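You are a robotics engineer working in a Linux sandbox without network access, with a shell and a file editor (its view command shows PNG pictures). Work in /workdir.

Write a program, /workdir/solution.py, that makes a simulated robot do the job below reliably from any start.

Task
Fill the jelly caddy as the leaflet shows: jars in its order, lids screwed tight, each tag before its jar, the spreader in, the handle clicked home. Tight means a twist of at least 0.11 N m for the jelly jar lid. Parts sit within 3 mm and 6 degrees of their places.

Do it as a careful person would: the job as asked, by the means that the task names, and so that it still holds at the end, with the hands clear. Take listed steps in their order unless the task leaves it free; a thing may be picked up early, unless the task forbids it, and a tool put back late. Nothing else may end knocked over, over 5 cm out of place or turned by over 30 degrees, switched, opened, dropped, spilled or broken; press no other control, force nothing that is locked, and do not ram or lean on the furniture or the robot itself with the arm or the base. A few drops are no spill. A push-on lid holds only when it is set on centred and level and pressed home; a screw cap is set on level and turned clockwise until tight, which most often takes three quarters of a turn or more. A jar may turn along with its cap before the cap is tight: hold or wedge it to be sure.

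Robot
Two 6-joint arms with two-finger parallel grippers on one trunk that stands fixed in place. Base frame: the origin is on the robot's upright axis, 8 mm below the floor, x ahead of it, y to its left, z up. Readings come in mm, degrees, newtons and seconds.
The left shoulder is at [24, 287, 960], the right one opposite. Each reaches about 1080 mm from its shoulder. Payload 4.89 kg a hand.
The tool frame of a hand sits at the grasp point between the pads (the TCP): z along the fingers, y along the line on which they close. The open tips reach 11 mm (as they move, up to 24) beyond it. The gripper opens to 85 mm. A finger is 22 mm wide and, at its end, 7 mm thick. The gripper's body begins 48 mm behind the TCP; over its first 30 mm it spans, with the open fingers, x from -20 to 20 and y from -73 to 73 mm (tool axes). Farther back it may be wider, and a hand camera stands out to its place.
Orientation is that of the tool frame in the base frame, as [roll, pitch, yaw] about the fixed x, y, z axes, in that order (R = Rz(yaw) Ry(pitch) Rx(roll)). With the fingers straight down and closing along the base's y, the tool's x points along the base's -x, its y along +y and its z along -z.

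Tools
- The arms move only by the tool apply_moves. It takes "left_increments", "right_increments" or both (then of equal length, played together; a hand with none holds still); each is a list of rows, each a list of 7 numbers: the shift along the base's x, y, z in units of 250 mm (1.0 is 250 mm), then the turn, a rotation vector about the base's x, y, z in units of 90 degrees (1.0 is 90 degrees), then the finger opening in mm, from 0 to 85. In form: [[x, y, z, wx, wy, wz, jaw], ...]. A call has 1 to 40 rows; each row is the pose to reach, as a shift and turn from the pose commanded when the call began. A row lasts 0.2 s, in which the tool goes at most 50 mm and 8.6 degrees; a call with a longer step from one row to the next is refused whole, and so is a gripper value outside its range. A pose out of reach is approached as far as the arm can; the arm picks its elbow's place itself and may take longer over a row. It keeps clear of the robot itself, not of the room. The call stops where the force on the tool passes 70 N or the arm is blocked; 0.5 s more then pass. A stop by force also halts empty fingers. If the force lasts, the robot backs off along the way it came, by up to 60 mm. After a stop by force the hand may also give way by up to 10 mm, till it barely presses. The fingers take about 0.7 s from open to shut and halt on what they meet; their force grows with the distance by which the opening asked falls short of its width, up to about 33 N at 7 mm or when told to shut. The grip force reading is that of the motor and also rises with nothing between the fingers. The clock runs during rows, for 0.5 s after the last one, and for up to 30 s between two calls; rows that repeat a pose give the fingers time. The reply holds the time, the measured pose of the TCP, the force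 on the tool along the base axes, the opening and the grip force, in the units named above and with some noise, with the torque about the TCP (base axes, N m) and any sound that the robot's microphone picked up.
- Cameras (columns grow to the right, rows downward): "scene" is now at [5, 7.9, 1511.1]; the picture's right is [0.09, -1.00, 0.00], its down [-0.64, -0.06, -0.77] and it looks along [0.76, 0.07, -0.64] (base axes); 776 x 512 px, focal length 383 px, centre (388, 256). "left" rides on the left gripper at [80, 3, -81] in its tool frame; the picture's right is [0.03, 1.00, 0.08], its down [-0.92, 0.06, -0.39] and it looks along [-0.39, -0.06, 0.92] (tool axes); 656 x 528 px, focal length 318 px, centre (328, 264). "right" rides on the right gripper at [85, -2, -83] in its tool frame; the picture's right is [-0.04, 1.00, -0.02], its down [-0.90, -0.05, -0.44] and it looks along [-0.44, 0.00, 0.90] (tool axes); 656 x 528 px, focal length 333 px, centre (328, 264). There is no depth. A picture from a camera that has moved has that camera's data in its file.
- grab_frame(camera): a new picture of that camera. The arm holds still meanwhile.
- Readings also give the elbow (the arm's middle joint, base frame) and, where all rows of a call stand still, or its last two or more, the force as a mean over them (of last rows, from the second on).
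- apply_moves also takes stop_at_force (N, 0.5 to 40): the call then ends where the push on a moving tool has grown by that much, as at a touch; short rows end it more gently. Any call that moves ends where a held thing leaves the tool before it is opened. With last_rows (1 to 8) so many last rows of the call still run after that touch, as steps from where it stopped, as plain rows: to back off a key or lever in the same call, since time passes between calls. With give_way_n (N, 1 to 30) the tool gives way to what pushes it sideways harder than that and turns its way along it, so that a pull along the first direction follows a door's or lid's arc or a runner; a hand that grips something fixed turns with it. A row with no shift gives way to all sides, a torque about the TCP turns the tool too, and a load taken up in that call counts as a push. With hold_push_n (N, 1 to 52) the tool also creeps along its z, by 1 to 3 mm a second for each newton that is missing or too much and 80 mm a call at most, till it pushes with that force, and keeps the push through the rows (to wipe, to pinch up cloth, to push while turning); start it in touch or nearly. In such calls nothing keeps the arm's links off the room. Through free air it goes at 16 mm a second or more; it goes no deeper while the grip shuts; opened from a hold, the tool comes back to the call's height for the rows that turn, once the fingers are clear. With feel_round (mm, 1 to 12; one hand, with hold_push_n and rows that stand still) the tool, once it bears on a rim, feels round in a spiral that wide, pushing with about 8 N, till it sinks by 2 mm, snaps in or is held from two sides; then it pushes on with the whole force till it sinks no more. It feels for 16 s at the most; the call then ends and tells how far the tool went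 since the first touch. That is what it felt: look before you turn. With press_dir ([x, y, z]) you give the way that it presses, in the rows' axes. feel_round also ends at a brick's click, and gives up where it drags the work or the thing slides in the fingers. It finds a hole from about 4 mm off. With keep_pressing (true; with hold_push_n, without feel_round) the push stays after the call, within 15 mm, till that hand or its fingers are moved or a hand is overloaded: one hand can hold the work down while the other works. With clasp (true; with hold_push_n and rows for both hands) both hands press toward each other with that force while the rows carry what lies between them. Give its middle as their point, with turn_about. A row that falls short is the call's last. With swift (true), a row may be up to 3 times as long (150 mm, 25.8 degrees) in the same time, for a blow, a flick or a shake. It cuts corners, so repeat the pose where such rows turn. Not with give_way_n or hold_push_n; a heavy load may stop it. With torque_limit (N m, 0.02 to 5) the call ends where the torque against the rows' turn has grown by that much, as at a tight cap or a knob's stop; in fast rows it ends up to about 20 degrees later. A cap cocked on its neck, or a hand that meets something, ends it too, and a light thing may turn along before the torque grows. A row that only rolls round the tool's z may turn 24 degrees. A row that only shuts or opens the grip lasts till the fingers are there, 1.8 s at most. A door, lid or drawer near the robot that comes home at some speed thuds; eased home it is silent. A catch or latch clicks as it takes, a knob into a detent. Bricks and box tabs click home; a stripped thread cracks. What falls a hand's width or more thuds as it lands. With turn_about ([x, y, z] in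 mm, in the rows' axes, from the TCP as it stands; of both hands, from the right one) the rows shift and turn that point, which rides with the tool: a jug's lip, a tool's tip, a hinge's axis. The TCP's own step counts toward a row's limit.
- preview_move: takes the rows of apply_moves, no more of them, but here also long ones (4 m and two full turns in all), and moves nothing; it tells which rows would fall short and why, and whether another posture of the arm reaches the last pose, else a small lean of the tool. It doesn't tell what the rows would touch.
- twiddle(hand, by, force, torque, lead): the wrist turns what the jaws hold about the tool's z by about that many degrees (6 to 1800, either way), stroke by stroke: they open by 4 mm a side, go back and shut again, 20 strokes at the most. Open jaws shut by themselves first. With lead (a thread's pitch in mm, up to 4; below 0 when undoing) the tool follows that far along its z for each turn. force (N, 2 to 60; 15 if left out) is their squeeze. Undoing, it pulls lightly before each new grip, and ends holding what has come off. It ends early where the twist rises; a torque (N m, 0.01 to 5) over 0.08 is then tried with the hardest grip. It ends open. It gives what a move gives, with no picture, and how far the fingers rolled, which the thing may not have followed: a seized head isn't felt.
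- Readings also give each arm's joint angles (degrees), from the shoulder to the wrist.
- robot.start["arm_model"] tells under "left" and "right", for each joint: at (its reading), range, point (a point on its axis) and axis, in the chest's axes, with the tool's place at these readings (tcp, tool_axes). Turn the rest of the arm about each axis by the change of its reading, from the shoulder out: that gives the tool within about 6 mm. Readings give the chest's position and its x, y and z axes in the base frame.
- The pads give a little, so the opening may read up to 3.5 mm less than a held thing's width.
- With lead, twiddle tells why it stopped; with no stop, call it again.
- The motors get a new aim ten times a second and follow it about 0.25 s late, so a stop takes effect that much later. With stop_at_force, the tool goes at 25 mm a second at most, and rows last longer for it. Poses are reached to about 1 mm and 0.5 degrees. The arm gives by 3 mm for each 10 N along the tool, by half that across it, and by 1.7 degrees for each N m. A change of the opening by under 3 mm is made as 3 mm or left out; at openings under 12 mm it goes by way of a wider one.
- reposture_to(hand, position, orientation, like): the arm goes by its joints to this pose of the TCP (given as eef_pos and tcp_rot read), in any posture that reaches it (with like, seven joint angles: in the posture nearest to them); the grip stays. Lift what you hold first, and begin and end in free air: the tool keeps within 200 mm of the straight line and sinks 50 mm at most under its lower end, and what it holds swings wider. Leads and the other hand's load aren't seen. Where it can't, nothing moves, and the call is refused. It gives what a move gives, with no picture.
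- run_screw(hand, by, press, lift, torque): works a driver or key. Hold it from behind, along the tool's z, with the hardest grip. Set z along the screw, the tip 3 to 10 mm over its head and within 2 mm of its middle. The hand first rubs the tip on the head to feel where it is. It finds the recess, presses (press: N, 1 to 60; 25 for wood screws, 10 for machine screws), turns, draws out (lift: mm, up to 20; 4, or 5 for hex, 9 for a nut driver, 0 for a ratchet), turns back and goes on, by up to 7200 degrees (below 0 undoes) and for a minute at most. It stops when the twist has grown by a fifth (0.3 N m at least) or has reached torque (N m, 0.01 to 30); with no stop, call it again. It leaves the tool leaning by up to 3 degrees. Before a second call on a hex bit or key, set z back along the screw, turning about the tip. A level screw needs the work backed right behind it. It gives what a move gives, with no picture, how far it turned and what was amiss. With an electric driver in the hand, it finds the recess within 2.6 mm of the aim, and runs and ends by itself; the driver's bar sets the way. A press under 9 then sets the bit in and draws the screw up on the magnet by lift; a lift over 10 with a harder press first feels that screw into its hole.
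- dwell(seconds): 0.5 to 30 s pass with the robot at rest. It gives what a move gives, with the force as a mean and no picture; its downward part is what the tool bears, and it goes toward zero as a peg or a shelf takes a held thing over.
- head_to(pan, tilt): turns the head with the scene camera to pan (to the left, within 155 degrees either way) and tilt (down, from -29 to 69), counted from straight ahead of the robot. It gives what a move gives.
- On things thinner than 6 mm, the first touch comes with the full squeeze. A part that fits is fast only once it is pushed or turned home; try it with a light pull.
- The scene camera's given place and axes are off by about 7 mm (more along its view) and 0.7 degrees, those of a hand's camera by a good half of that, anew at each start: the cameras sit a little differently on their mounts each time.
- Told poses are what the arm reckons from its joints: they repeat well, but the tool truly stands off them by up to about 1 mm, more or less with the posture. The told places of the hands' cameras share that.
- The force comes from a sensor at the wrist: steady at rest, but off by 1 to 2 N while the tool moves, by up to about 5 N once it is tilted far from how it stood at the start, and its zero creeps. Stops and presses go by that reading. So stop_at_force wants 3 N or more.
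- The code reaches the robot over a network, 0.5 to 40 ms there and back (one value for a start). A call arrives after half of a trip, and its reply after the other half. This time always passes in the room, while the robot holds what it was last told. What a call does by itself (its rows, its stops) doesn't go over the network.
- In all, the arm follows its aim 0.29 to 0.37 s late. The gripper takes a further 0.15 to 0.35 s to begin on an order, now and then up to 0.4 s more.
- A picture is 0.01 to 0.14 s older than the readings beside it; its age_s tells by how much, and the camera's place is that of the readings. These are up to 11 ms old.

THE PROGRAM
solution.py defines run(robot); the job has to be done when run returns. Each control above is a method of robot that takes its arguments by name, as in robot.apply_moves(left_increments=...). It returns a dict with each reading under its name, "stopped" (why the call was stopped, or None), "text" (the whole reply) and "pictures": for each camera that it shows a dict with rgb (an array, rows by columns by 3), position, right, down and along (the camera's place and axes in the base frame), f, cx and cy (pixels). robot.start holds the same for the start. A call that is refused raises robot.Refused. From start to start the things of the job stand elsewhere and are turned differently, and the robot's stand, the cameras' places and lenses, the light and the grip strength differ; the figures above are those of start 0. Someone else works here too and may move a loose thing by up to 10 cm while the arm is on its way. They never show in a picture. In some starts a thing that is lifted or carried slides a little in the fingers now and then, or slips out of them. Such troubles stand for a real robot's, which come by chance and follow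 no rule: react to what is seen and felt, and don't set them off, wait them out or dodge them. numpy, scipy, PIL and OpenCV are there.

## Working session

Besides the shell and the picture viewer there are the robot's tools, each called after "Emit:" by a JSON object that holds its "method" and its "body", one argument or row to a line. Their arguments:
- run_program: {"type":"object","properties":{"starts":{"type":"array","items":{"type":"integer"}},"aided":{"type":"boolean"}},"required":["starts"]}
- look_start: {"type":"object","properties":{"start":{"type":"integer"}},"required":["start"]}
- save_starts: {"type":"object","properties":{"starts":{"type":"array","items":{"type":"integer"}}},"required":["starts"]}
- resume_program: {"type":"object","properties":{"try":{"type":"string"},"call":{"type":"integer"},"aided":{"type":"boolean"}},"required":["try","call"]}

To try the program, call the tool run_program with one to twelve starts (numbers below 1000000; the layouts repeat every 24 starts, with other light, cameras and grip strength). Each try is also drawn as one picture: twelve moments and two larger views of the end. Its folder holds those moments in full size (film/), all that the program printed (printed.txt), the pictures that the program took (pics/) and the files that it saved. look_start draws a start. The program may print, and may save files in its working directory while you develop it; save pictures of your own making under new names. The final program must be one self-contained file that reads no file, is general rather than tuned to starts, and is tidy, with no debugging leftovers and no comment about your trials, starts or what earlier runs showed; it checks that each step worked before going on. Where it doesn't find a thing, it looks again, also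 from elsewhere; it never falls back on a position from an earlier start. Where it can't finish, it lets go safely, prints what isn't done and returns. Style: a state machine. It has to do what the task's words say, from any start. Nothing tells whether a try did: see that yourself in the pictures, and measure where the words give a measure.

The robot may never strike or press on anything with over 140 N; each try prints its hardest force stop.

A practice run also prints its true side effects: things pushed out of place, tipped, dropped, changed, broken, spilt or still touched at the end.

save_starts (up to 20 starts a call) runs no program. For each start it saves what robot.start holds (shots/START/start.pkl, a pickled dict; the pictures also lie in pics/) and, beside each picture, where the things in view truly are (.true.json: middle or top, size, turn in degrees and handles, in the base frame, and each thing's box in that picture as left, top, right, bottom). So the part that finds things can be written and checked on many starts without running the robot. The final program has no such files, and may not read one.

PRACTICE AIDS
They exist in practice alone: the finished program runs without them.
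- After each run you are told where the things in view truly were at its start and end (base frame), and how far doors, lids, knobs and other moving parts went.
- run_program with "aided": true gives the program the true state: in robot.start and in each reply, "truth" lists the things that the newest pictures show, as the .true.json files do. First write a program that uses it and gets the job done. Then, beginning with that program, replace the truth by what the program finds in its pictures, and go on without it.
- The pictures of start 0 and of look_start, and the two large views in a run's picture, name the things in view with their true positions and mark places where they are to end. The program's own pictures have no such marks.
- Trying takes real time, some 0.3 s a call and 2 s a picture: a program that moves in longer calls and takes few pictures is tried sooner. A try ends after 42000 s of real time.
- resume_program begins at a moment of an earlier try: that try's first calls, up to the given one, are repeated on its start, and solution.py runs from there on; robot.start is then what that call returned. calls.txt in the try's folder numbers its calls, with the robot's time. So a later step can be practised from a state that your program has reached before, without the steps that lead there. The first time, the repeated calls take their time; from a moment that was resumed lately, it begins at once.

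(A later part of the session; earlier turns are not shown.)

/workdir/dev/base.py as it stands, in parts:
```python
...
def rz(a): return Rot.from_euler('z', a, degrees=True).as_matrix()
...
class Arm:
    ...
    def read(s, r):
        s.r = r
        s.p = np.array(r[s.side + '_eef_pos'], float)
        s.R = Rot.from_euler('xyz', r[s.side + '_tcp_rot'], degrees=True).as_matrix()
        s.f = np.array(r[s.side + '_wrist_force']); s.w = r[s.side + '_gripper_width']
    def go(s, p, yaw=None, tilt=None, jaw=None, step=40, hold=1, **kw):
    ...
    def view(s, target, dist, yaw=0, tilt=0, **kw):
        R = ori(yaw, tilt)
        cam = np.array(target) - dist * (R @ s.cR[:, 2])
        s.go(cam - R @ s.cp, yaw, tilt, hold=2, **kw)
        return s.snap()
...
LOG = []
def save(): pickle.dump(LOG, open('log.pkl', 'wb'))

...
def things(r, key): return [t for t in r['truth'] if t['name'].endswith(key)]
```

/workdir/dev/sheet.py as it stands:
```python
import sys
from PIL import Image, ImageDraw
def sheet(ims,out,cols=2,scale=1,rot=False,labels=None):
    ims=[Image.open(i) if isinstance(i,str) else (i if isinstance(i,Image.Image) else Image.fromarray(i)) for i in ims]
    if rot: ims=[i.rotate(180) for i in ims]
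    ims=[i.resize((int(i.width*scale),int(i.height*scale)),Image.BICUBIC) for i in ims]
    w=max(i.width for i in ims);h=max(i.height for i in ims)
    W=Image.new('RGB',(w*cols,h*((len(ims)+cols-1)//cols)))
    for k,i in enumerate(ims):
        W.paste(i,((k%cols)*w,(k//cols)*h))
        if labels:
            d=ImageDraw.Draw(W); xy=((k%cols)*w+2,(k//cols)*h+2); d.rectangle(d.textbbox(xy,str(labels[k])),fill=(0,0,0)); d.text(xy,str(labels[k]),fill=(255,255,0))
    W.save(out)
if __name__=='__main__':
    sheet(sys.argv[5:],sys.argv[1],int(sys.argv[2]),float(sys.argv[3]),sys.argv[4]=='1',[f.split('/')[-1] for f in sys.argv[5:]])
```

View /workdir/v/a.png

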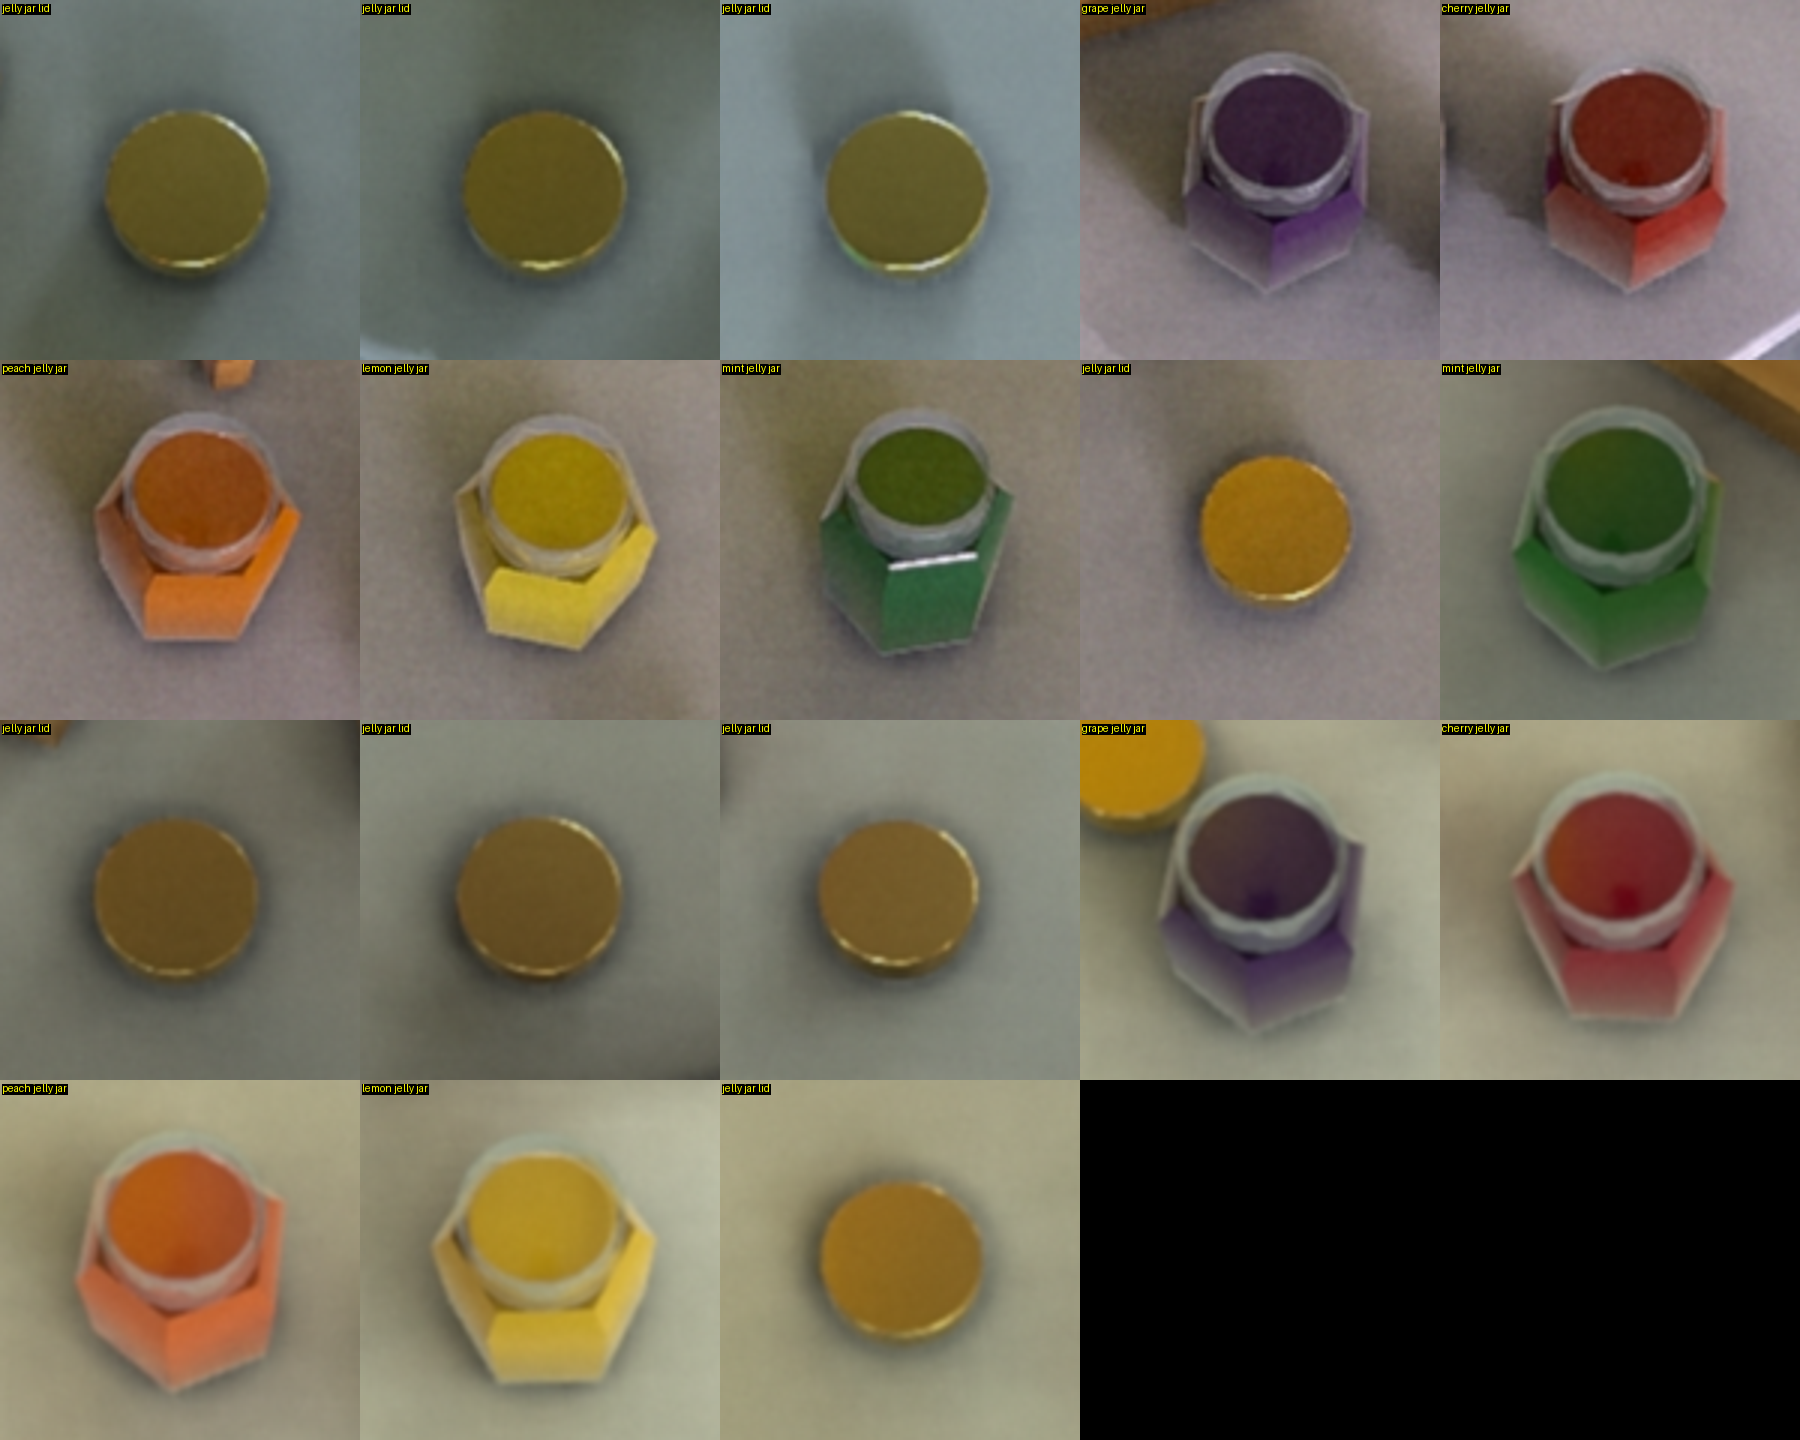

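View /workdir/v/b.png

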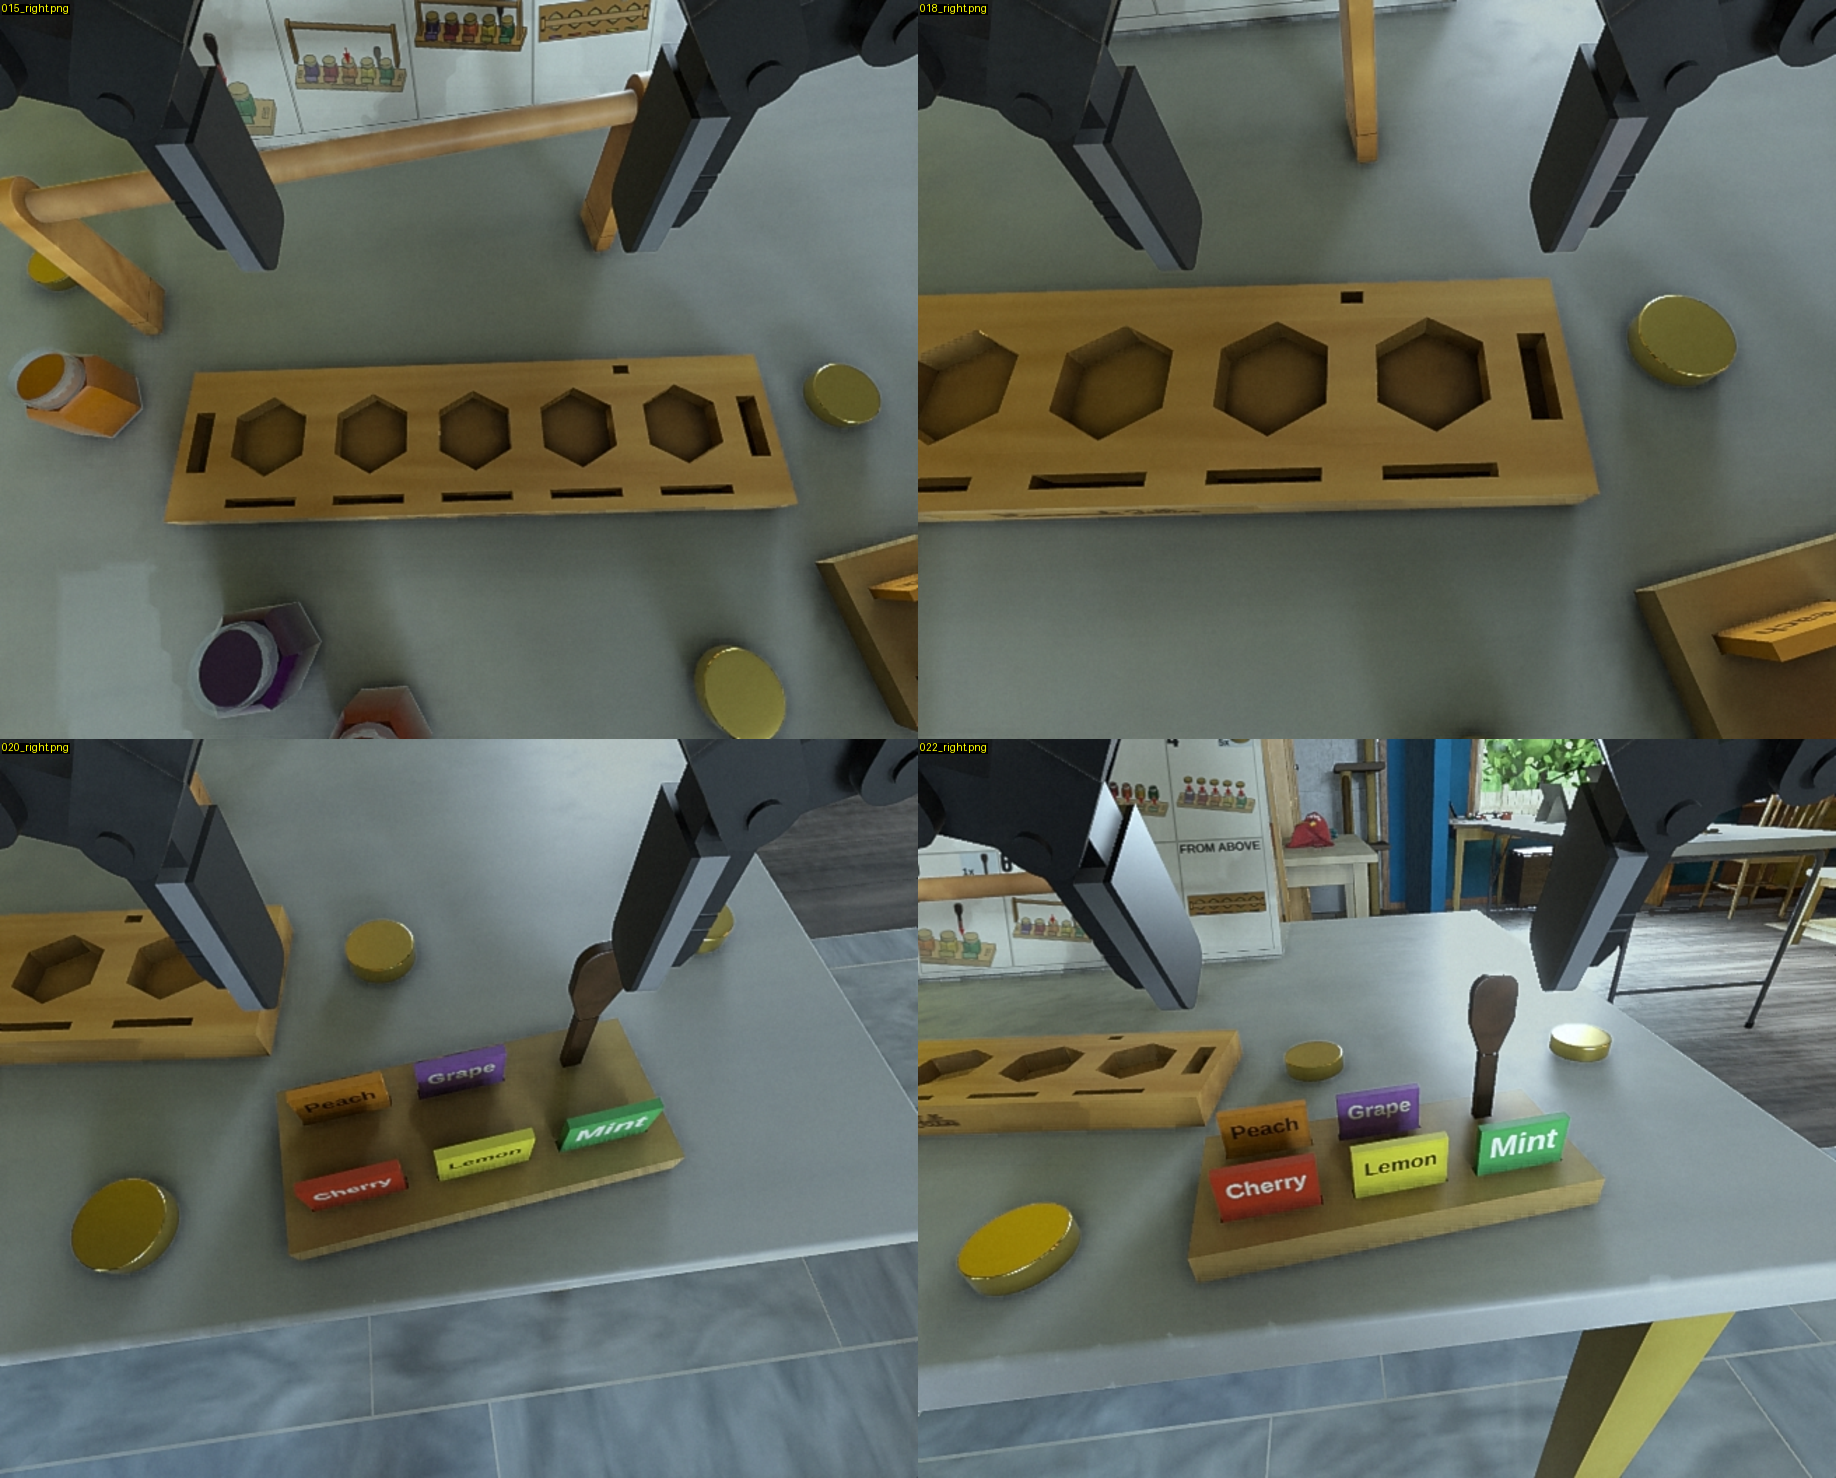

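```bash
cd /workdir; cat > dev/cal0.py <<'E'
import pickle,numpy as np,cv2,sys
sys.path.insert(0,'dev')
from sheet import sheet
from base import *
from scipy.optimize import least_squares
np.set_printoptions(precision=3,suppress=True,linewidth=160)
G0=np.array([22.4, 21.3,2.65,-37.7, 173,6,19.2, 97.5,40,5,3])
def model(g):
    polys=[]
    for i in range(-2,3):
        a=np.radians(30+60*np.arange(6)); polys.append(np.c_[65*i+g[0]/np.cos(np.pi/6)*np.cos(a),g[0]/np.cos(np.pi/6)*np.sin(a)])
    def rect(x,y,a,b): return np.array([[x-a,y-b],[x+a,y-b],[x+a,y+b],[x-a,y+b]])
    for i in range(-2,3): polys.append(rect(65*i,g[3],g[1],g[2]))
    polys+= [rect(-g[4],0,g[5],g[6]),rect(g[4],0,g[5],g[6]),rect(*g[7:11])]
    return np.concatenate(polys),np.concatenate([np.roll(p,-1,0) for p in polys])
A0,B0=model(G0); idx=[];tt=[]
for k,(a,b) in enumerate(zip(A0,B0)):
    l=np.linalg.norm(b-a); n=max(1,int((l-3)/3)); 
    for j in range(n): idx.append(k); tt.append(.5+(j-(n-1)/2)*3/l)
idx=np.array(idx);tt=np.array(tt)[:,None]
def pts(g):
    A,B=model(g); P=A[idx]*(1-tt)+B[idx]*tt; T=B[idx]-A[idx]; T/=np.linalg.norm(T,axis=1)[:,None]
    return np.c_[P,np.zeros(len(P))],np.c_[T,np.zeros(len(P))]
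def proj(c,P,m,k=(0,0)):
    R=np.array([c['right'],c['down'],c['along']]).T
    d=(P-c['position']-R@m[:3])@(R@Rot.from_rotvec(m[3:6],degrees=True).as_matrix())
    x=d[:,:2]/d[:,2:]
    return np.array([c['cx']-.5,c['cy']-.5])+c['f']*x*(1+k[0]+k[1]*(x**2).sum(1,keepdims=True))
def world(P,q): return (P*q[4])@rz(q[3]).T+q[:3]
def measure(c,uv,n,rng):
    im=cv2.GaussianBlur(c['rgb'].astype(np.float32),(0,0),.6); rgb=im; im=im[...,0]+.5*im[...,1]
    s=np.arange(-rng-1,rng+1.01,.25); t=np.c_[-n[:,1],n[:,0]]
    prof=0
    for o in(-1,0,1):
        m=(uv[:,None]+s[None,:,None]*n[:,None]+o*t[:,None]).astype(np.float32)
        prof=prof+cv2.remap(im,m[...,0],m[...,1],cv2.INTER_CUBIC)/3
    g=(prof[:,8:]-prof[:,:-8]); s=s[4:-4]
    j=np.clip(g.argmax(1),2,len(s)-3); i=np.arange(len(j)); a,b,cc=g[i,j-2],g[i,j],g[i,j+2]
    off=s[j]+.5*np.clip(.5*(a-cc)/np.minimum(a-2*b+cc,-1e-6),-1,1)
    o=(uv+n*(off[:,None]+3)).astype(np.float32); col=cv2.remap(rgb,o[None,:,0],o[None,:,1],cv2.INTER_LINEAR)[0]
    good=(b>15)&(uv.min(1)>8)&(uv[:,0]<648)&(uv[:,1]<520)&(col[:,0]>col[:,2]*1.3)
    return uv+n*off[:,None],good
for s in sys.argv[1:]:
    L=pickle.load(open(f'runs/{s}/log.pkl','rb')); cad=things(L[1],'caddy')[0]; print(s,cad)
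    for side in('right','left'):
        V=[r['pictures'][side] for r in L if r['tag']=='cal' and r['side']==side]
        x=np.r_[cad['centre'][:2],cad['foot_top_z'][1],cad['yaw'],cad['size'][0]/373,np.zeros(6),0,0,G0,0]
        for it,rng in enumerate((9,5,2.5,2,2)):
            P,T=pts(x[13:24]); M=[]
            for c in V:
                uv=proj(c,world(P,x[:5]),x[5:11],x[11:13]); t=proj(c,world(P+T*.1,x[:5]),x[5:11],x[11:13])-uv; t/=np.linalg.norm(t,axis=1)[:,None]; n=np.c_[-t[:,1],t[:,0]]
                e,g=measure(c,uv,n,rng); M.append((e,n,g))
            def res(x):
                P,_=pts(x[13:24]); return np.concatenate([((proj(c,world(P,x[:5]),x[5:11],x[11:13])-e)*n).sum(1)[g]+x[24] for c,(e,n,g) in zip(V,M)])
            free=np.arange(11) if it<2 else (np.arange(25) if it==3 else np.r_[0:11,13:25])
            if it==4: print(' with f,k1',x[11:13]*100, np.median(abs(res(x)))); x[11:13]=0
            def f(y): z=x.copy(); z[free]=y; return res(z)
            x[free]=least_squares(f,x[free],loss='cauchy',f_scale=rng/6,x_scale='jac').x
        print(side,x[:5],x[5:11],'\n geo',x[13:],'med',np.median(abs(res(x))))
        P,_=pts(x[13:24])
        for c,(e,n,g) in zip(V,M):
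            f=lambda y:((proj(c,world(P,x[:5]+np.r_[y,0]),x[5:11],x[11:13])-e)*n).sum(1)[g]+x[24]
            y=least_squares(f,np.zeros(4),loss='cauchy',f_scale=.3).x; print('    ',y,g.sum(),np.median(abs(f(y))).round(3))
E
python3 dev/cal0.py 004_start0 004_start4
```

```text
004_start0 {'name': 'jelly caddy', 'centre': [821.0, 6.0, 744.0], 'size': [366.0, 94.0, 21.0], 'yaw': -91.0, 'tilt': 0, 'foot_top_z': [733.0, 754.0]}
 with f,k1 [-0.098 -0.075] 0.12736005967533703
right [823.772   6.139 753.187 -91.389   0.984] [ 1.105  1.1    3.611 -0.202  0.07   0.188] 
 geo [ 22.522  21.313   2.656 -41.087 173.049   6.021  22.295  97.526  37.274   5.025   3.107  -0.194] med 0.12879101637920265
     [-0.036  0.172 -0.231  0.011] 404 0.078
     [ 0.125  0.097 -0.079  0.005] 399 0.076
     [0.046 0.096 0.022 0.016] 403 0.105
     [-0.059 -0.128  0.1    0.011] 351 0.065
     [-0.21  -0.041  0.07   0.01 ] 280 0.107
     [ 0.123  0.051  0.017 -0.009] 348 0.09
     [ 0.074  0.009 -0.213  0.005] 310 0.066
     [ 0.288 -0.271 -0.26  -0.01 ] 370 0.067
     [-0.065 -0.008  0.167  0.011] 323 0.069
 with f,k1 [0.01  0.101] 0.1247275340841972
left [823.695   6.018 753.883 -91.329   0.982] [ 2.898 -2.208 -6.613 -0.02   0.24  -0.472] 
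 geo [ 22.522  21.32    2.702 -41.097 173.032   6.057  22.326  97.511  37.306   5.048   3.115  -0.188] med 0.1242176480599603
     [-0.123 -0.052 -0.144 -0.018] 403 0.069
     [-0.073 -0.402  0.061 -0.005] 404 0.086
     [ 0.219  0.076  0.039 -0.013] 404 0.104
     [-0.109 -0.122 -0.055  0.015] 357 0.06
     [ 0.171  0.147 -0.012  0.005] 308 0.113
     [ 0.038  0.007  0.041 -0.014] 366 0.058
     [-0.074  0.079  0.117  0.011] 355 0.069
     [ 0.143  0.324 -0.123  0.021] 403 0.072
     [-0.054  0.005  0.055 -0.004] 352 0.078
004_start4 {'name': 'jelly caddy', 'centre': [777.0, -9.0, 741.0], 'size': [386.0, 99.0, 22.0], 'yaw': 82.0, 'tilt': 0, 'foot_top_z': [730.0, 751.0]}
 with f,k1 [-0.241 -0.02 ] 0.1301994137465846
right [774.779  -8.514 750.864  81.926   1.035] [-1.233 -2.697  8.698 -0.123 -0.111  0.107] 
 geo [ 22.477  21.244   2.579 -41.084 173.015   5.955  22.213  97.436  37.339   4.954   3.073  -0.173] med 0.13013383540529222
     [ 0.026  0.11  -0.074 -0.003] 404 0.069
     [-0.045  0.038 -0.073 -0.007] 404 0.072
     [0.019 0.145 0.19  0.009] 394 0.068
     [-0.091 -0.029  0.047  0.023] 392 0.094
     [ 0.052  0.163 -0.255 -0.002] 285 0.076
     [ 0.003 -0.105 -0.47   0.04 ] 284 0.108
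     [-0.06  -0.201 -0.039 -0.024] 364 0.072
     [ 0.275 -0.204 -0.207 -0.009] 404 0.071
     [-0.062 -0.074  0.257 -0.026] 365 0.082
 with f,k1 [-0.431 -0.005] 0.149977315938077
left [775.133  -7.575 752.54   81.855   1.037] [ 4.78   1.708 -6.592 -0.083 -0.626 -0.129] 
 geo [ 22.373  21.112   2.41  -41.108 173.077   5.896  22.152  97.453  37.312   4.844   2.91   -0.121] med 0.14816801313583766
     [ 0.256  0.006  0.233 -0.012] 404 0.074
     [-0.146  0.09  -0.028 -0.019] 374 0.072
     [ 0.053  0.054 -0.364 -0.006] 405 0.094
     [-0.003 -0.004 -0.098  0.011] 344 0.107
     [-0.209  0.322  0.03  -0.002] 282 0.105
     [ 0.021 -0.063 -0.133  0.009] 308 0.077
     [ 0.054  0.001 -0.095 -0.016] 294 0.073
     [ 0.074 -0.26  -0.059 -0.004] 385 0.092
     [-0.02  -0.124  0.222 -0.004] 297 0.117
```

```bash
cd /workdir; cat >> dev/base.py <<'E'
_out = open('out.txt', 'w') if __name__ != 'base' else None
import builtins
def print(*a):
    builtins.print(*a, file=_out, flush=True)
np.set_printoptions(precision=2, suppress=True, linewidth=200)
def rel(A, rows, **kw):
    p0 = A.p.copy()
    r = A.robot.apply_moves(**{A.side + '_increments': [[float(x) for x in (*(np.array(w[:3]) / 250), *(np.array(w[3:6]) / 90), w[6] if len(w) > 6 else A.jaw)] for w in rows]}, **kw)
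    if len(rows[-1]) > 6: A.jaw = rows[-1][6]
    A.read(r); show(A, r, f'rel {np.array(rows[-1])} x{len(rows)} {kw} d {A.p - p0}'); return r
def show(A, r, s=''):
    known = ('time', 'left', 'right', 'chest', 'head')
    print(s, 'p', A.p, r[A.side + '_tcp_rot'], 'f', A.f, 'tq', r[A.side + '_torque'], 'w', A.w, r[A.side + '_grip_force'], 't', r['time'], [l for l in r['text'].split('\n') if not l.startswith(known)], [k for k in r if k not in A.robot.start and 'allow' not in k])
def snap(A, tag, cam=None):
    r = A.snap(cam); r['tag'] = tag; r['side'] = cam or A.side; r['read'] = {k: v for k, v in A.r.items() if k not in ('truth', 'pictures', 'text')}; return r
E
cat dev/base.py - > solution.py <<'E'

def run(robot):
    L, R = Arm(robot, 'left'), Arm(robot, 'right')
    Z = [0] * 6
    try:
        R.go([650, -60, 1000], 0, 0)
        for i in range(3): rel(R, [Z])
        for d in (.3, .3, -.3, -.3, -.1, -.1): rel(R, [[d, d, 0, 0, 0, d]] * 2)
        rel(R, [Z] * 5)
        R.go([650, -60, 1000], -90, 0)
        for i in range(2): rel(R, [Z])
        L.view([650, -60, 1040], 300, -90, 66)
        for j in (85, 50, 20, 0):
            rel(R, [Z + [j]] * 2); snap(R, f'grip{j}'); snap(R, f'grip{j}', 'left')
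        R.go([650, -60, 1000], 0, 0, hold=3); snap(R, 'side', 'left')
        L.go([550, 450, 1000], -40, 30)
        R.go([690, -40, 780])
        for j in (0, 42, 85):
            rel(R, [Z + [j]] * 2)
            rel(R, [[0, 0, -k * 1, 0, 0, 0] for k in range(1, 41)], stop_at_force=4)
            rel(R, [Z] * 2); rel(R, [[0, 0, -2, 0, 0, 0]] * 3); rel(R, [[0, 0, -2, 0, 0, 0]] * 3)
            R.go([690, -40, 780])
        R.go([685, -233, 900], 0, jaw=20)
        R.go([685, -233, 830], 101, jaw=20); snap(R, 'over')
        R.go([685, -233, 784], 101, step=5, stop_at_force=5); snap(R, 'at')
        rel(R, [Z + [0]] * 2); snap(R, 'shut')
        R.go([685, -233, 860], 101, step=10); snap(R, 'held')
        R.go([700, -100, 950], 0); L.view([700, -100, 925], 190, -90, 60, ); LOG[-1].update(tag='tagside', side='left', read=L.r)
    finally:
        save()
E
```

```text
(no output)
```

Emit:
{"method": "run_program", "body": {
  "starts": [0],
  "aided": true
}}

```text
start 0: the program ran to its end; ended at 94 s after 62 calls; force stops 0; side effects: jc cherry tag is still touched; picture: runs/005_start0/film.png
truly, at the start (base frame, mm): jelly caddy middle [821.0, 6.0, 744.0], turned -91.0 degrees; grape jelly jar middle [709.0, 123.0, 763.0], turned 5.0 degrees; grape tag middle [738.0, -280.0, 756.0], turned -79.0 degrees; cherry jelly jar middle [666.0, 62.0, 763.0], turned -179.0 degrees; cherry tag middle [685.0, -233.0, 756.0], turned -79.0 degrees; peach jelly jar middle [859.0, 255.0, 763.0], turned -69.0 degrees; peach tag middle [727.0, -224.0, 756.0], turned -79.0 degrees; lemon jelly jar middle [826.0, 487.0, 763.0], turned -63.0 degrees; lemon tag middle [696.0, -288.0, 756.0], turned 101.0 degrees; mint tag middle [707.0, -343.0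, 756.0], turned -79.0 degrees; wooden spreader middle [748.0, -335.0, 782.0], turned 101.0 degrees; jelly jar lid middle [838.0, -236.0, 739.0], turned 167.0 degrees; jelly jar lid middle [679.0, -125.0, 739.0], turned -109.0 degrees; jelly jar lid middle [849.0, -429.0, 739.0], turned -15.0 degrees; jelly jar lid middle [746.0, 441.0, 739.0], turned 54.0 degrees; jelly jar lid middle [977.0, 319.0, 739.0], turned 37.0 degrees
truly, at the end (base frame, mm): jelly caddy middle [821.0, 6.0, 744.0], turned -91.0 degrees; grape jelly jar middle [709.0, 123.0, 763.0], turned 5.0 degrees; grape tag middle [737.0, -280.0, 756.0], turned -79.0 degrees; cherry jelly jar middle [666.0, 62.0, 763.0], turned -179.0 degrees; cherry tag middle [701.0, -100.0, 921.0], turned 180.0 degrees; peach jelly jar middle [859.0, 255.0, 763.0], turned -69.0 degrees; peach tag middle [726.0, -224.0, 756.0], turned -79.0 degrees; lemon jelly jar middle [826.0, 487.0, 763.0], turned -63.0 degrees; lemon tag middle [696.0, -288.0, 756.0], turned 101.0 degrees; mint jelly jar middle [1008.0, 475.0, 763.0], turned 77.0 degrees; mint tag middle [707.0, -343.0, 756.0], turned -79.0 degrees; wooden spreader middle [748.0, -335.0, 782.0], turned 101.0 degrees; jelly jar lid middle [838.0, -236.0, 739.0], turned 167.0 degrees; jelly jar lid middle [682.0, -42.0, 739.0], turned -110.0 degrees; jelly jar lid middle [849.0, -429.0, 739.0], turned -15.0 degrees; jelly jar lid middle [746.0, 441.0, 739.0], turned 54.0 degrees
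```

```bash
cd /workdir; d=$(ls -d runs/* | tail -1); cat $d/out.txt | sed 's/  */ /g' | cut -c1-330; python3 -c "
import pickle,sys
sys.path.insert(0,'dev')
from sheet import sheet
L=pickle.load(open('$d/log.pkl','rb'))
L=[r for r in L if 'tag' in r and (r['tag'],r['side']) in [('grip85','left'),('grip20','left'),('side','left'),('at','right'),('held','right'),('tagside','left')]]
sheet([r['pictures'][r['side']]['rgb'] for r in L],'v/a.png',3,.9,True,[r['tag'] for r in L])
"
```

```text
right go [ 650. -60. 1000.] 0 0 err [-0.4 -0.3 0.2] [-0. 0. -0.] f [-0.3 -0.2 -0.5] w 85.3 None 2.7 []
rel [0 0 0 0 0 0] x1 {} d [0. 0.1 0.2] p [ 649.6 -60.2 1000.4] [-180.0, 0.0, 180.0] f [-0.3 -0.1 -0.7] tq [0.0, -0.04, 0.0] w 85.3 0.1 t 3.6 [] ['left_mean force', 'right_mean force']
rel [0 0 0 0 0 0] x1 {} d [0. 0. 0.] p [ 649.6 -60.2 1000.4] [-180.0, 0.0, 180.0] f [-0.4 -0.1 -0.7] tq [0.01, -0.05, 0.0] w 85.3 0.1 t 4.4 [] ['left_mean force', 'right_mean force']
rel [0 0 0 0 0 0] x1 {} d [0. 0. 0.] p [ 649.6 -60.2 1000.4] [-180.0, 0.0, 180.0] f [-0.2 0. -0.6] tq [-0.01, -0.02, 0.0] w 85.3 0.0 t 5.3 [] ['left_mean force', 'right_mean force']
rel [0.3 0.3 0. 0. 0. 0.3] x2 {} d [0. 0. 0.] p [ 649.6 -60.2 1000.4] [-180.0, 0.0, 180.0] f [-0.4 -0.1 -0.7] tq [0.0, -0.06, 0.01] w 85.3 0.0 t 6.3 [] []
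rel [0.3 0.3 0. 0. 0. 0.3] x2 {} d [ 1.2 0. -0.2] p [ 650.8 -60.2 1000.2] [-180.0, 0.0, -179.5] f [-0.7 0. -1. ] tq [-0.02, -0.11, -0.01] w 85.3 0.0 t 7.4 [] []
rel [-0.3 -0.3 0. 0. 0. -0.3] x2 {} d [0. 0. 0.] p [ 650.8 -60.2 1000.2] [-180.0, 0.0, -179.5] f [-0.8 0.1 -0.8] tq [-0.03, -0.12, -0.01] w 85.3 0.1 t 8.4 [] []
rel [-0.3 -0.3 0. 0. 0. -0.3] x2 {} d [-1.2 -0.2 0.2] p [ 649.6 -60.4 1000.4] [-180.0, 0.0, 180.0] f [-0.7 -0.1 -1. ] tq [0.0, -0.1, 0.0] w 85.3 0.1 t 9.5 [] []
rel [-0.1 -0.1 0. 0. 0. -0.1] x2 {} d [0.1 0. 0. ] p [ 649.7 -60.4 1000.4] [-180.0, 0.0, 180.0] f [-0.7 0. -0.7] tq [-0.01, -0.09, 0.0] w 85.3 0.1 t 10.5 [] []
rel [-0.1 -0.1 0. 0. 0. -0.1] x2 {} d [0. 0. 0.] p [ 649.7 -60.4 1000.4] [-180.0, 0.0, 180.0] f [-0.5 0. -0.8] tq [-0.01, -0.07, 0.01] w 85.3 0.1 t 11.6 [] []
rel [0 0 0 0 0 0] x5 {} d [0. 0. 0.] p [ 649.7 -60.4 1000.4] [-180.0, 0.0, 180.0] f [-0.7 -0.1 -0.5] tq [0.01, -0.1, 0.0] w 85.3 0.1 t 13.2 [] ['left_mean force', 'right_mean force']
right go [ 650. -60. 1000.] -90 0 err [-0.3 -0.1 -0.4] [-0.1 0.1 -0.3] f [-0.1 1. -0.6] w 85.3 None 16.5 []
rel [0 0 0 0 0 0] x1 {} d [0. 0. 0.1] p [649.7 -60.1 999.7] [-179.9, 0.1, 89.8] f [-0.1 1. -0.7] tq [-0.15, -0.01, -0.01] w 85.3 0.0 t 17.3 [] ['left_mean force', 'right_mean force']
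rel [0 0 0 0 0 0] x1 {} d [0. 0. 0.] p [649.7 -60.1 999.7] [-179.9, 0.1, 89.8] f [-0.1 1.1 -0.7] tq [-0.17, -0.01, -0.01] w 85.3 0.2 t 18.2 [] ['left_mean force', 'right_mean force']
left go [ 666.7 133.2 1086.3] -90 66 err [-0.13 -0.04 0.01] [-0.1 0.08 0.12] f [0.1 1. 0.5] w 85.3 None 22.2 []
rel [ 0 0 0 0 0 0 85] x2 {} d [-0.1 0. 0. ] p [649.6 -60.1 999.7] [-179.9, 0.1, 89.8] f [-0.1 1.1 -0.7] tq [-0.16, -0.01, 0.0] w 85.3 0.0 t 23.3 [] ['left_mean force', 'right_mean force']
rel [ 0 0 0 0 0 0 50] x2 {} d [0. 0. 0.] p [649.6 -60.1 999.7] [-179.9, 0.1, 89.8] f [-0.1 1.1 -0.9] tq [-0.16, -0.01, -0.01] w 50.5 0.0 t 25.0 [] ['left_mean force', 'right_mean force']
rel [ 0 0 0 0 0 0 20] x2 {} d [0. 0. 0.] p [649.6 -60.1 999.7] [-179.9, 0.1, 89.8] f [-0.1 1. -0.6] tq [-0.16, -0.01, -0.01] w 20.3 0.0 t 26.7 [] ['left_mean force', 'right_mean force']
rel [0 0 0 0 0 0 0] x2 {} d [0. 0. 0.] p [649.6 -60.1 999.7] [-179.9, 0.1, 89.8] f [ 0. 1.1 -0.8] tq [-0.16, 0.01, 0.0] w 0.0 24.6 t 28.2 [] ['left_mean force', 'right_mean force']
right go [ 650. -60. 1000.] 0 0 err [0. 0.1 0.2] [-0. -0.1 -0.1] f [ 0.1 0.2 -0.1] w 0.0 None 31.9 []
left go [ 550. 450. 1000.] -40 30 err [ 0. -0.1 0. ] [-0.13 -0.02 -0.25] f [ 0.1 -0.3 -0.4] w 85.3 None 34.6 []
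right go [690. -40. 780.] 0 0 err [-0.1 -0.5 -0.4] [-0. -0.1 -0.1] f [0. 0.5 0.5] w 0.0 None 36.6 []
rel [0 0 0 0 0 0 0] x2 {} d [0. 0.2 0.2] p [689.9 -40.3 779.8] [-180.0, 0.1, 179.9] f [0. 0.5 0.1] tq [-0.09, 0.01, 0.0] w 0.0 24.8 t 37.7 [] ['left_mean force', 'right_mean force']
rel [ 0 0 -40 0 0 0] x40 {'stop_at_force': 4} d [ 0.3 0.1 -22.9] p [690.2 -40.2 756.9] [-180.0, 0.0, 179.9] f [-0.4 0.5 0.6] tq [-0.08, -0.05, 0.02] w 0.0 24.7 t 43.6 ["stopped in row 27 (right hand): the force on the tool changed by as much as was asked; the commanded pose now lies on the row's line, as far along as the tool go
rel [0 0 0 0 0 0] x2 {} d [0. 0. 0.1] p [690.2 -40.2 757. ] [-180.0, 0.1, 179.9] f [-0.3 0.6 -0.3] tq [-0.09, -0.03, 0.01] w 0.0 25.1 t 44.7 [] ['left_mean force', 'right_mean force']
rel [ 0 0 -2 0 0 0] x3 {} d [ 0. 0. -0.1] p [690.2 -40.2 756.9] [-180.0, 0.0, 179.9] f [-1.3 -0.1 4.3] tq [-0.09, 0.02, 0.0] w 0.0 24.3 t 46.0 [] ['left_mean force', 'right_mean force']
rel [ 0 0 -2 0 0 0] x3 {} d [0. 0. 0.] p [690.2 -40.2 756.9] [-180.0, 0.0, 179.9] f [-2.5 -0.6 8.5] tq [-0.12, 0.07, 0.01] w 0.0 24.3 t 47.2 [] ['left_mean force', 'right_mean force']
right go [690. -40. 780.] 0 0 err [ 0.1 -0.4 -4.3] [-0. -0. 0.4] f [ 0. 0.3 -0.1] w 0.0 None 48.3 []
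rel [ 0 0 0 0 0 0 42] x2 {} d [-0.1 0.5 0. ] p [690. -39.9 775.7] [-180.0, 0.0, -179.6] f [0.4 0.1 0. ] tq [-0.01, 0.06, -0.01] w 42.3 0.1 t 49.9 [] ['left_mean force', 'right_mean force']
rel [ 0 0 -40 0 0 0] x40 {'stop_at_force': 4} d [ 0. 0.1 -20.3] p [690. -39.8 755.4] [-180.0, 0.0, -179.6] f [0. 0. 0.3] tq [-0.02, 0.06, 0.02] w 42.3 0.4 t 55.3 ["stopped in row 25 (right hand): the force on the tool changed by as much as was asked; the commanded pose now lies on the row's line, as far along as the tool got"] [
rel [0 0 0 0 0 0] x2 {} d [0. 0. 0.] p [690. -39.8 755.4] [-180.0, 0.0, -179.6] f [-0.1 0.3 -0.2] tq [-0.04, 0.01, 0.01] w 42.3 0.1 t 56.4 [] ['left_mean force', 'right_mean force']
rel [ 0 0 -2 0 0 0] x3 {} d [0. 0. 0.] p [690. -39.8 755.4] [-180.0, 0.0, -179.6] f [-1.4 -0.5 4. ] tq [-0.01, 0.02, 0.01] w 42.3 0.4 t 57.6 [] ['left_mean force', 'right_mean force']
rel [ 0 0 -2 0 0 0] x3 {} d [ 0. 0.1 -0.1] p [690. -39.7 755.3] [-180.0, 0.0, -179.6] f [-2.4 -0.8 8.4] tq [-0.07, 0.09, -0.01] w 42.9 0.7 t 58.9 [] ['left_mean force', 'right_mean force']
right go [690. -40. 780.] 0 0 err [-0.3 -0.1 -4.3] [-0. 0. -0.1] f [ 0.5 -0.5 -0.8] w 42.3 None 59.9 []
rel [ 0 0 0 0 0 0 85] x2 {} d [-0.1 0. 0. ] p [689.6 -40.1 775.7] [-180.0, 0.0, 179.9] f [ 0.3 -0.4 -0.9] tq [0.06, 0.05, -0.01] w 85.3 0.0 t 61.6 [] ['left_mean force', 'right_mean force']
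rel [ 0 0 -40 0 0 0] x40 {'stop_at_force': 4} d [ 0.2 0. -31.9] p [689.8 -40.1 743.8] [-180.0, 0.0, 179.9] f [ 0.2 -0.5 0.8] tq [0.08, 0.05, 0.01] w 85.3 0.3 t 69.0 ["stopped in row 34 (right hand): the force on the tool changed by as much as was asked; the commanded pose now lies on the row's line, as far along as the tool got"
rel [0 0 0 0 0 0] x2 {} d [0. 0. 0.] p [689.8 -40.1 743.8] [-180.0, 0.0, 179.9] f [ 0.4 -0.3 0.5] tq [0.06, 0.09, 0.01] w 85.3 0.1 t 70.0 [] ['left_mean force', 'right_mean force']
rel [ 0 0 -2 0 0 0] x3 {} d [ 0.1 0. -0.1] p [689.9 -40.1 743.7] [-180.0, 0.0, 179.9] f [-0.5 -1. 4.6] tq [0.05, 0.13, 0.0] w 85.3 0.8 t 71.3 [] ['left_mean force', 'right_mean force']
rel [ 0 0 -2 0 0 0] x3 {} d [0. 0.1 0. ] p [689.9 -40. 743.7] [-180.0, 0.0, 179.9] f [-2. -1.5 8.9] tq [0.04, 0.14, 0.01] w 85.5 0.6 t 72.5 [] ['left_mean force', 'right_mean force']
right go [690. -40. 780.] 0 0 err [ 0.6 0.2 -3.9] [ 0. 0.2 -0.1] f [ 0.6 0.1 -0.6] w 85.3 None 73.6 []
right go [ 685. -233. 900.] 0 0 err [-0.7 -0.2 0.3] [ 0.1 -0. -0.1] f [ 0.9 0.8 -0.2] w 20.0 None 75.6 []
right go [ 685. -233. 830.] 101 0 err [ 0.4 -0.2 -0.1] [-0.04 0.2 0.1 ] f [-0.4 0. -0.2] w 20.0 None 79.3 []
right go [ 685. -233. 784.] 101 0 err [ 0.3 -0.4 0.4] [ 0.06 -0.29 0.1 ] f [0.1 0.4 0.6] w 20.0 None 82.2 []
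rel [0 0 0 0 0 0 0] x2 {} d [0. 0. 0.] p [ 685.3 -233.4 784.4] [-179.7, 0.0, -78.9] f [0.1 0.3 0.7] tq [-0.04, 0.03, 0.0] w 4.9 29.0 t 83.8 [] ['left_mean force', 'right_mean force']
right go [ 685. -233. 860.] 101 0 err [-0.8 0.4 -0.1] [-0.04 0.2 0.1 ] f [ 0.1 0. -0.9] w 4.9 None 86.3 []
right go [ 700. -100. 950.] 0 0 err [ 0.3 -0.3 -0.6] [-0. -0.1 -0.3] f [-0.7 0.1 0.1] w 4.9 None 90.0 []
left go [709.8 -21.6 977.7] -90 60 err [ 0.11 -0.6 -0.01] [-0. 0.2 -0.15] f [0.3 0.9 0.3] w 85.3 None 93.6 []
```

View /workdir/v/a.png

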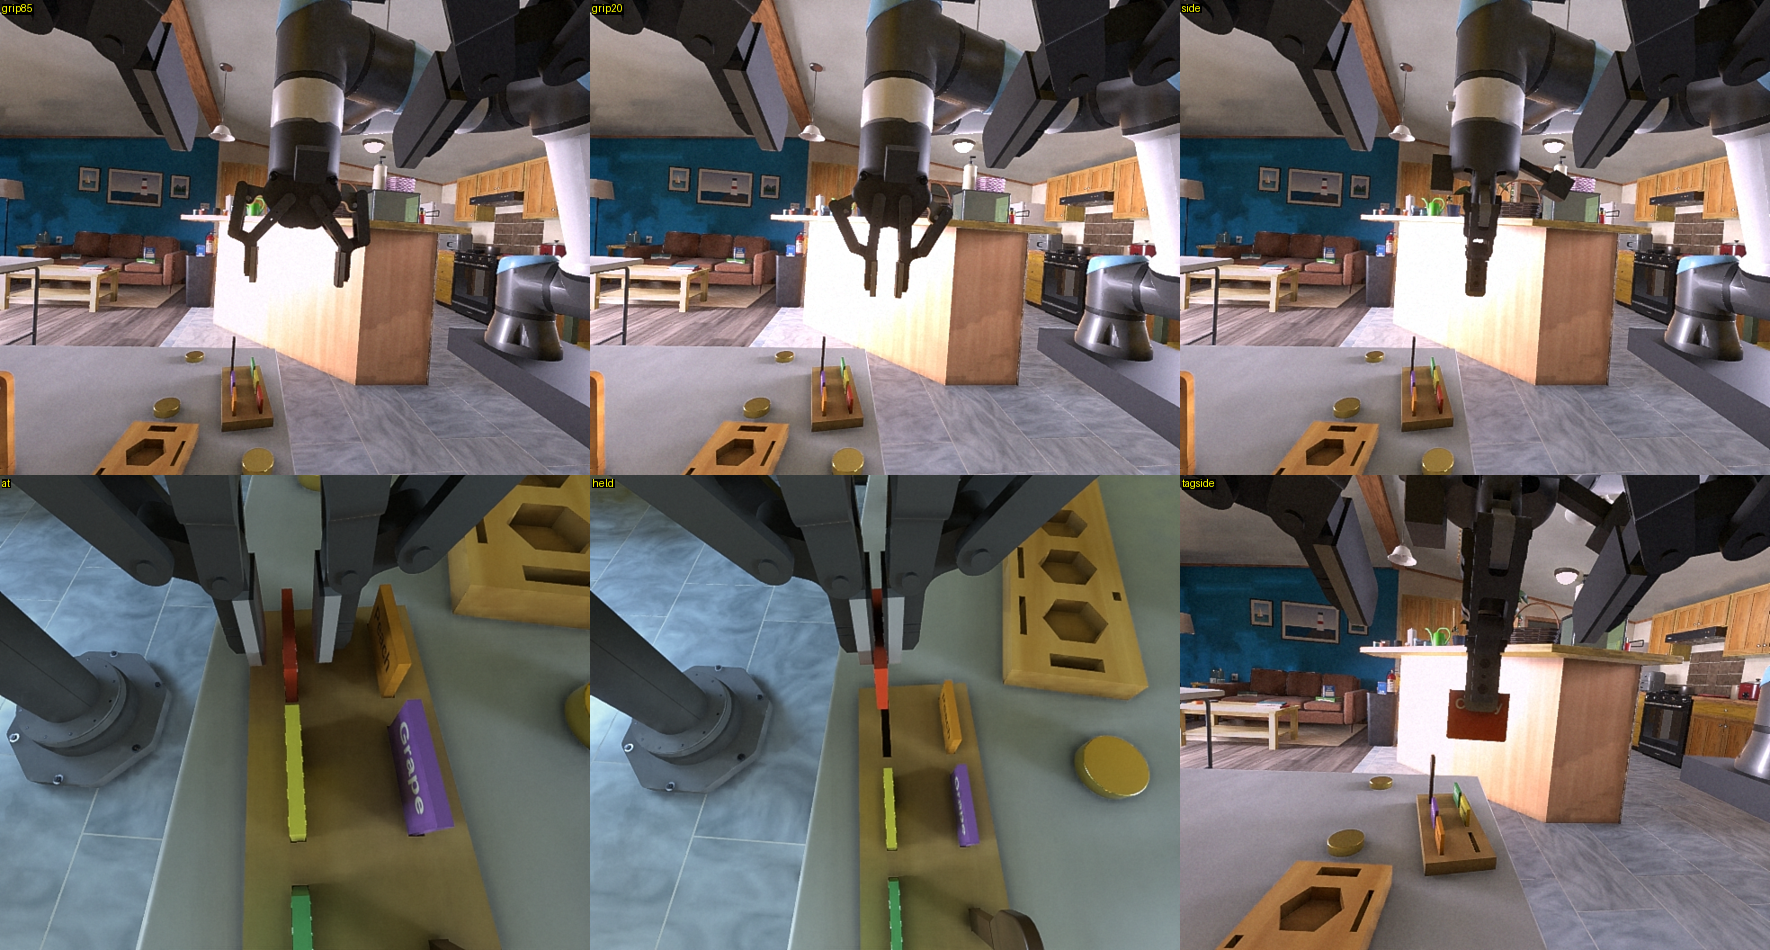

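```bash
cd /workdir; cat > dev/t3.py <<'E'
import pickle,numpy as np,cv2,sys
sys.path.insert(0,'dev')
from sheet import sheet
from base import Rot
L=pickle.load(open('runs/005_start0/log.pkl','rb'))
m=np.array([2.898,-2.208,-6.613,-0.02,0.24,-0.472])
def proj(c,P):
    R=np.array([c['right'],c['down'],c['along']]).T
    d=(P-c['position']-R@m[:3])@(R@Rot.from_rotvec(m[3:6],degrees=True).as_matrix())
    return np.array([c['cx']-.5,c['cy']-.5])+c['f']*d[...,:2]/d[...,2:]
out=[]
for r in L:
    if r.get('side')=='left' and r['tag'] in('grip85','grip50','grip20','side'):
        p=np.array(r['read']['right_eef_pos']); R=Rot.from_euler('xyz',r['read']['right_tcp_rot'],degrees=True).as_matrix()
        h=110 if r['tag']=='side' else 80
        u,v=np.meshgrid(np.arange(-80,h,.5),np.arange(-160,40,.5))
        P=p+u[...,None]*R[:,0 if r['tag']=='side' else 1]+v[...,None]*R[:,2]
        c=r['pictures']['left']; mm=proj(c,P).astype(np.float32)
        im=cv2.remap(c['rgb'],mm[...,0],mm[...,1],cv2.INTER_CUBIC); im=(255*(im/255.)**.55).astype(np.uint8)
        im[::40]=(0,255,0); im[:,::40]=(0,255,0); im[320]=(255,0,0); im[:,160]=(255,0,0); out.append(im)
sheet(out,'v/a.png',4,1.1)
E
python3 dev/t3.py
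```

```text
(no output)
```

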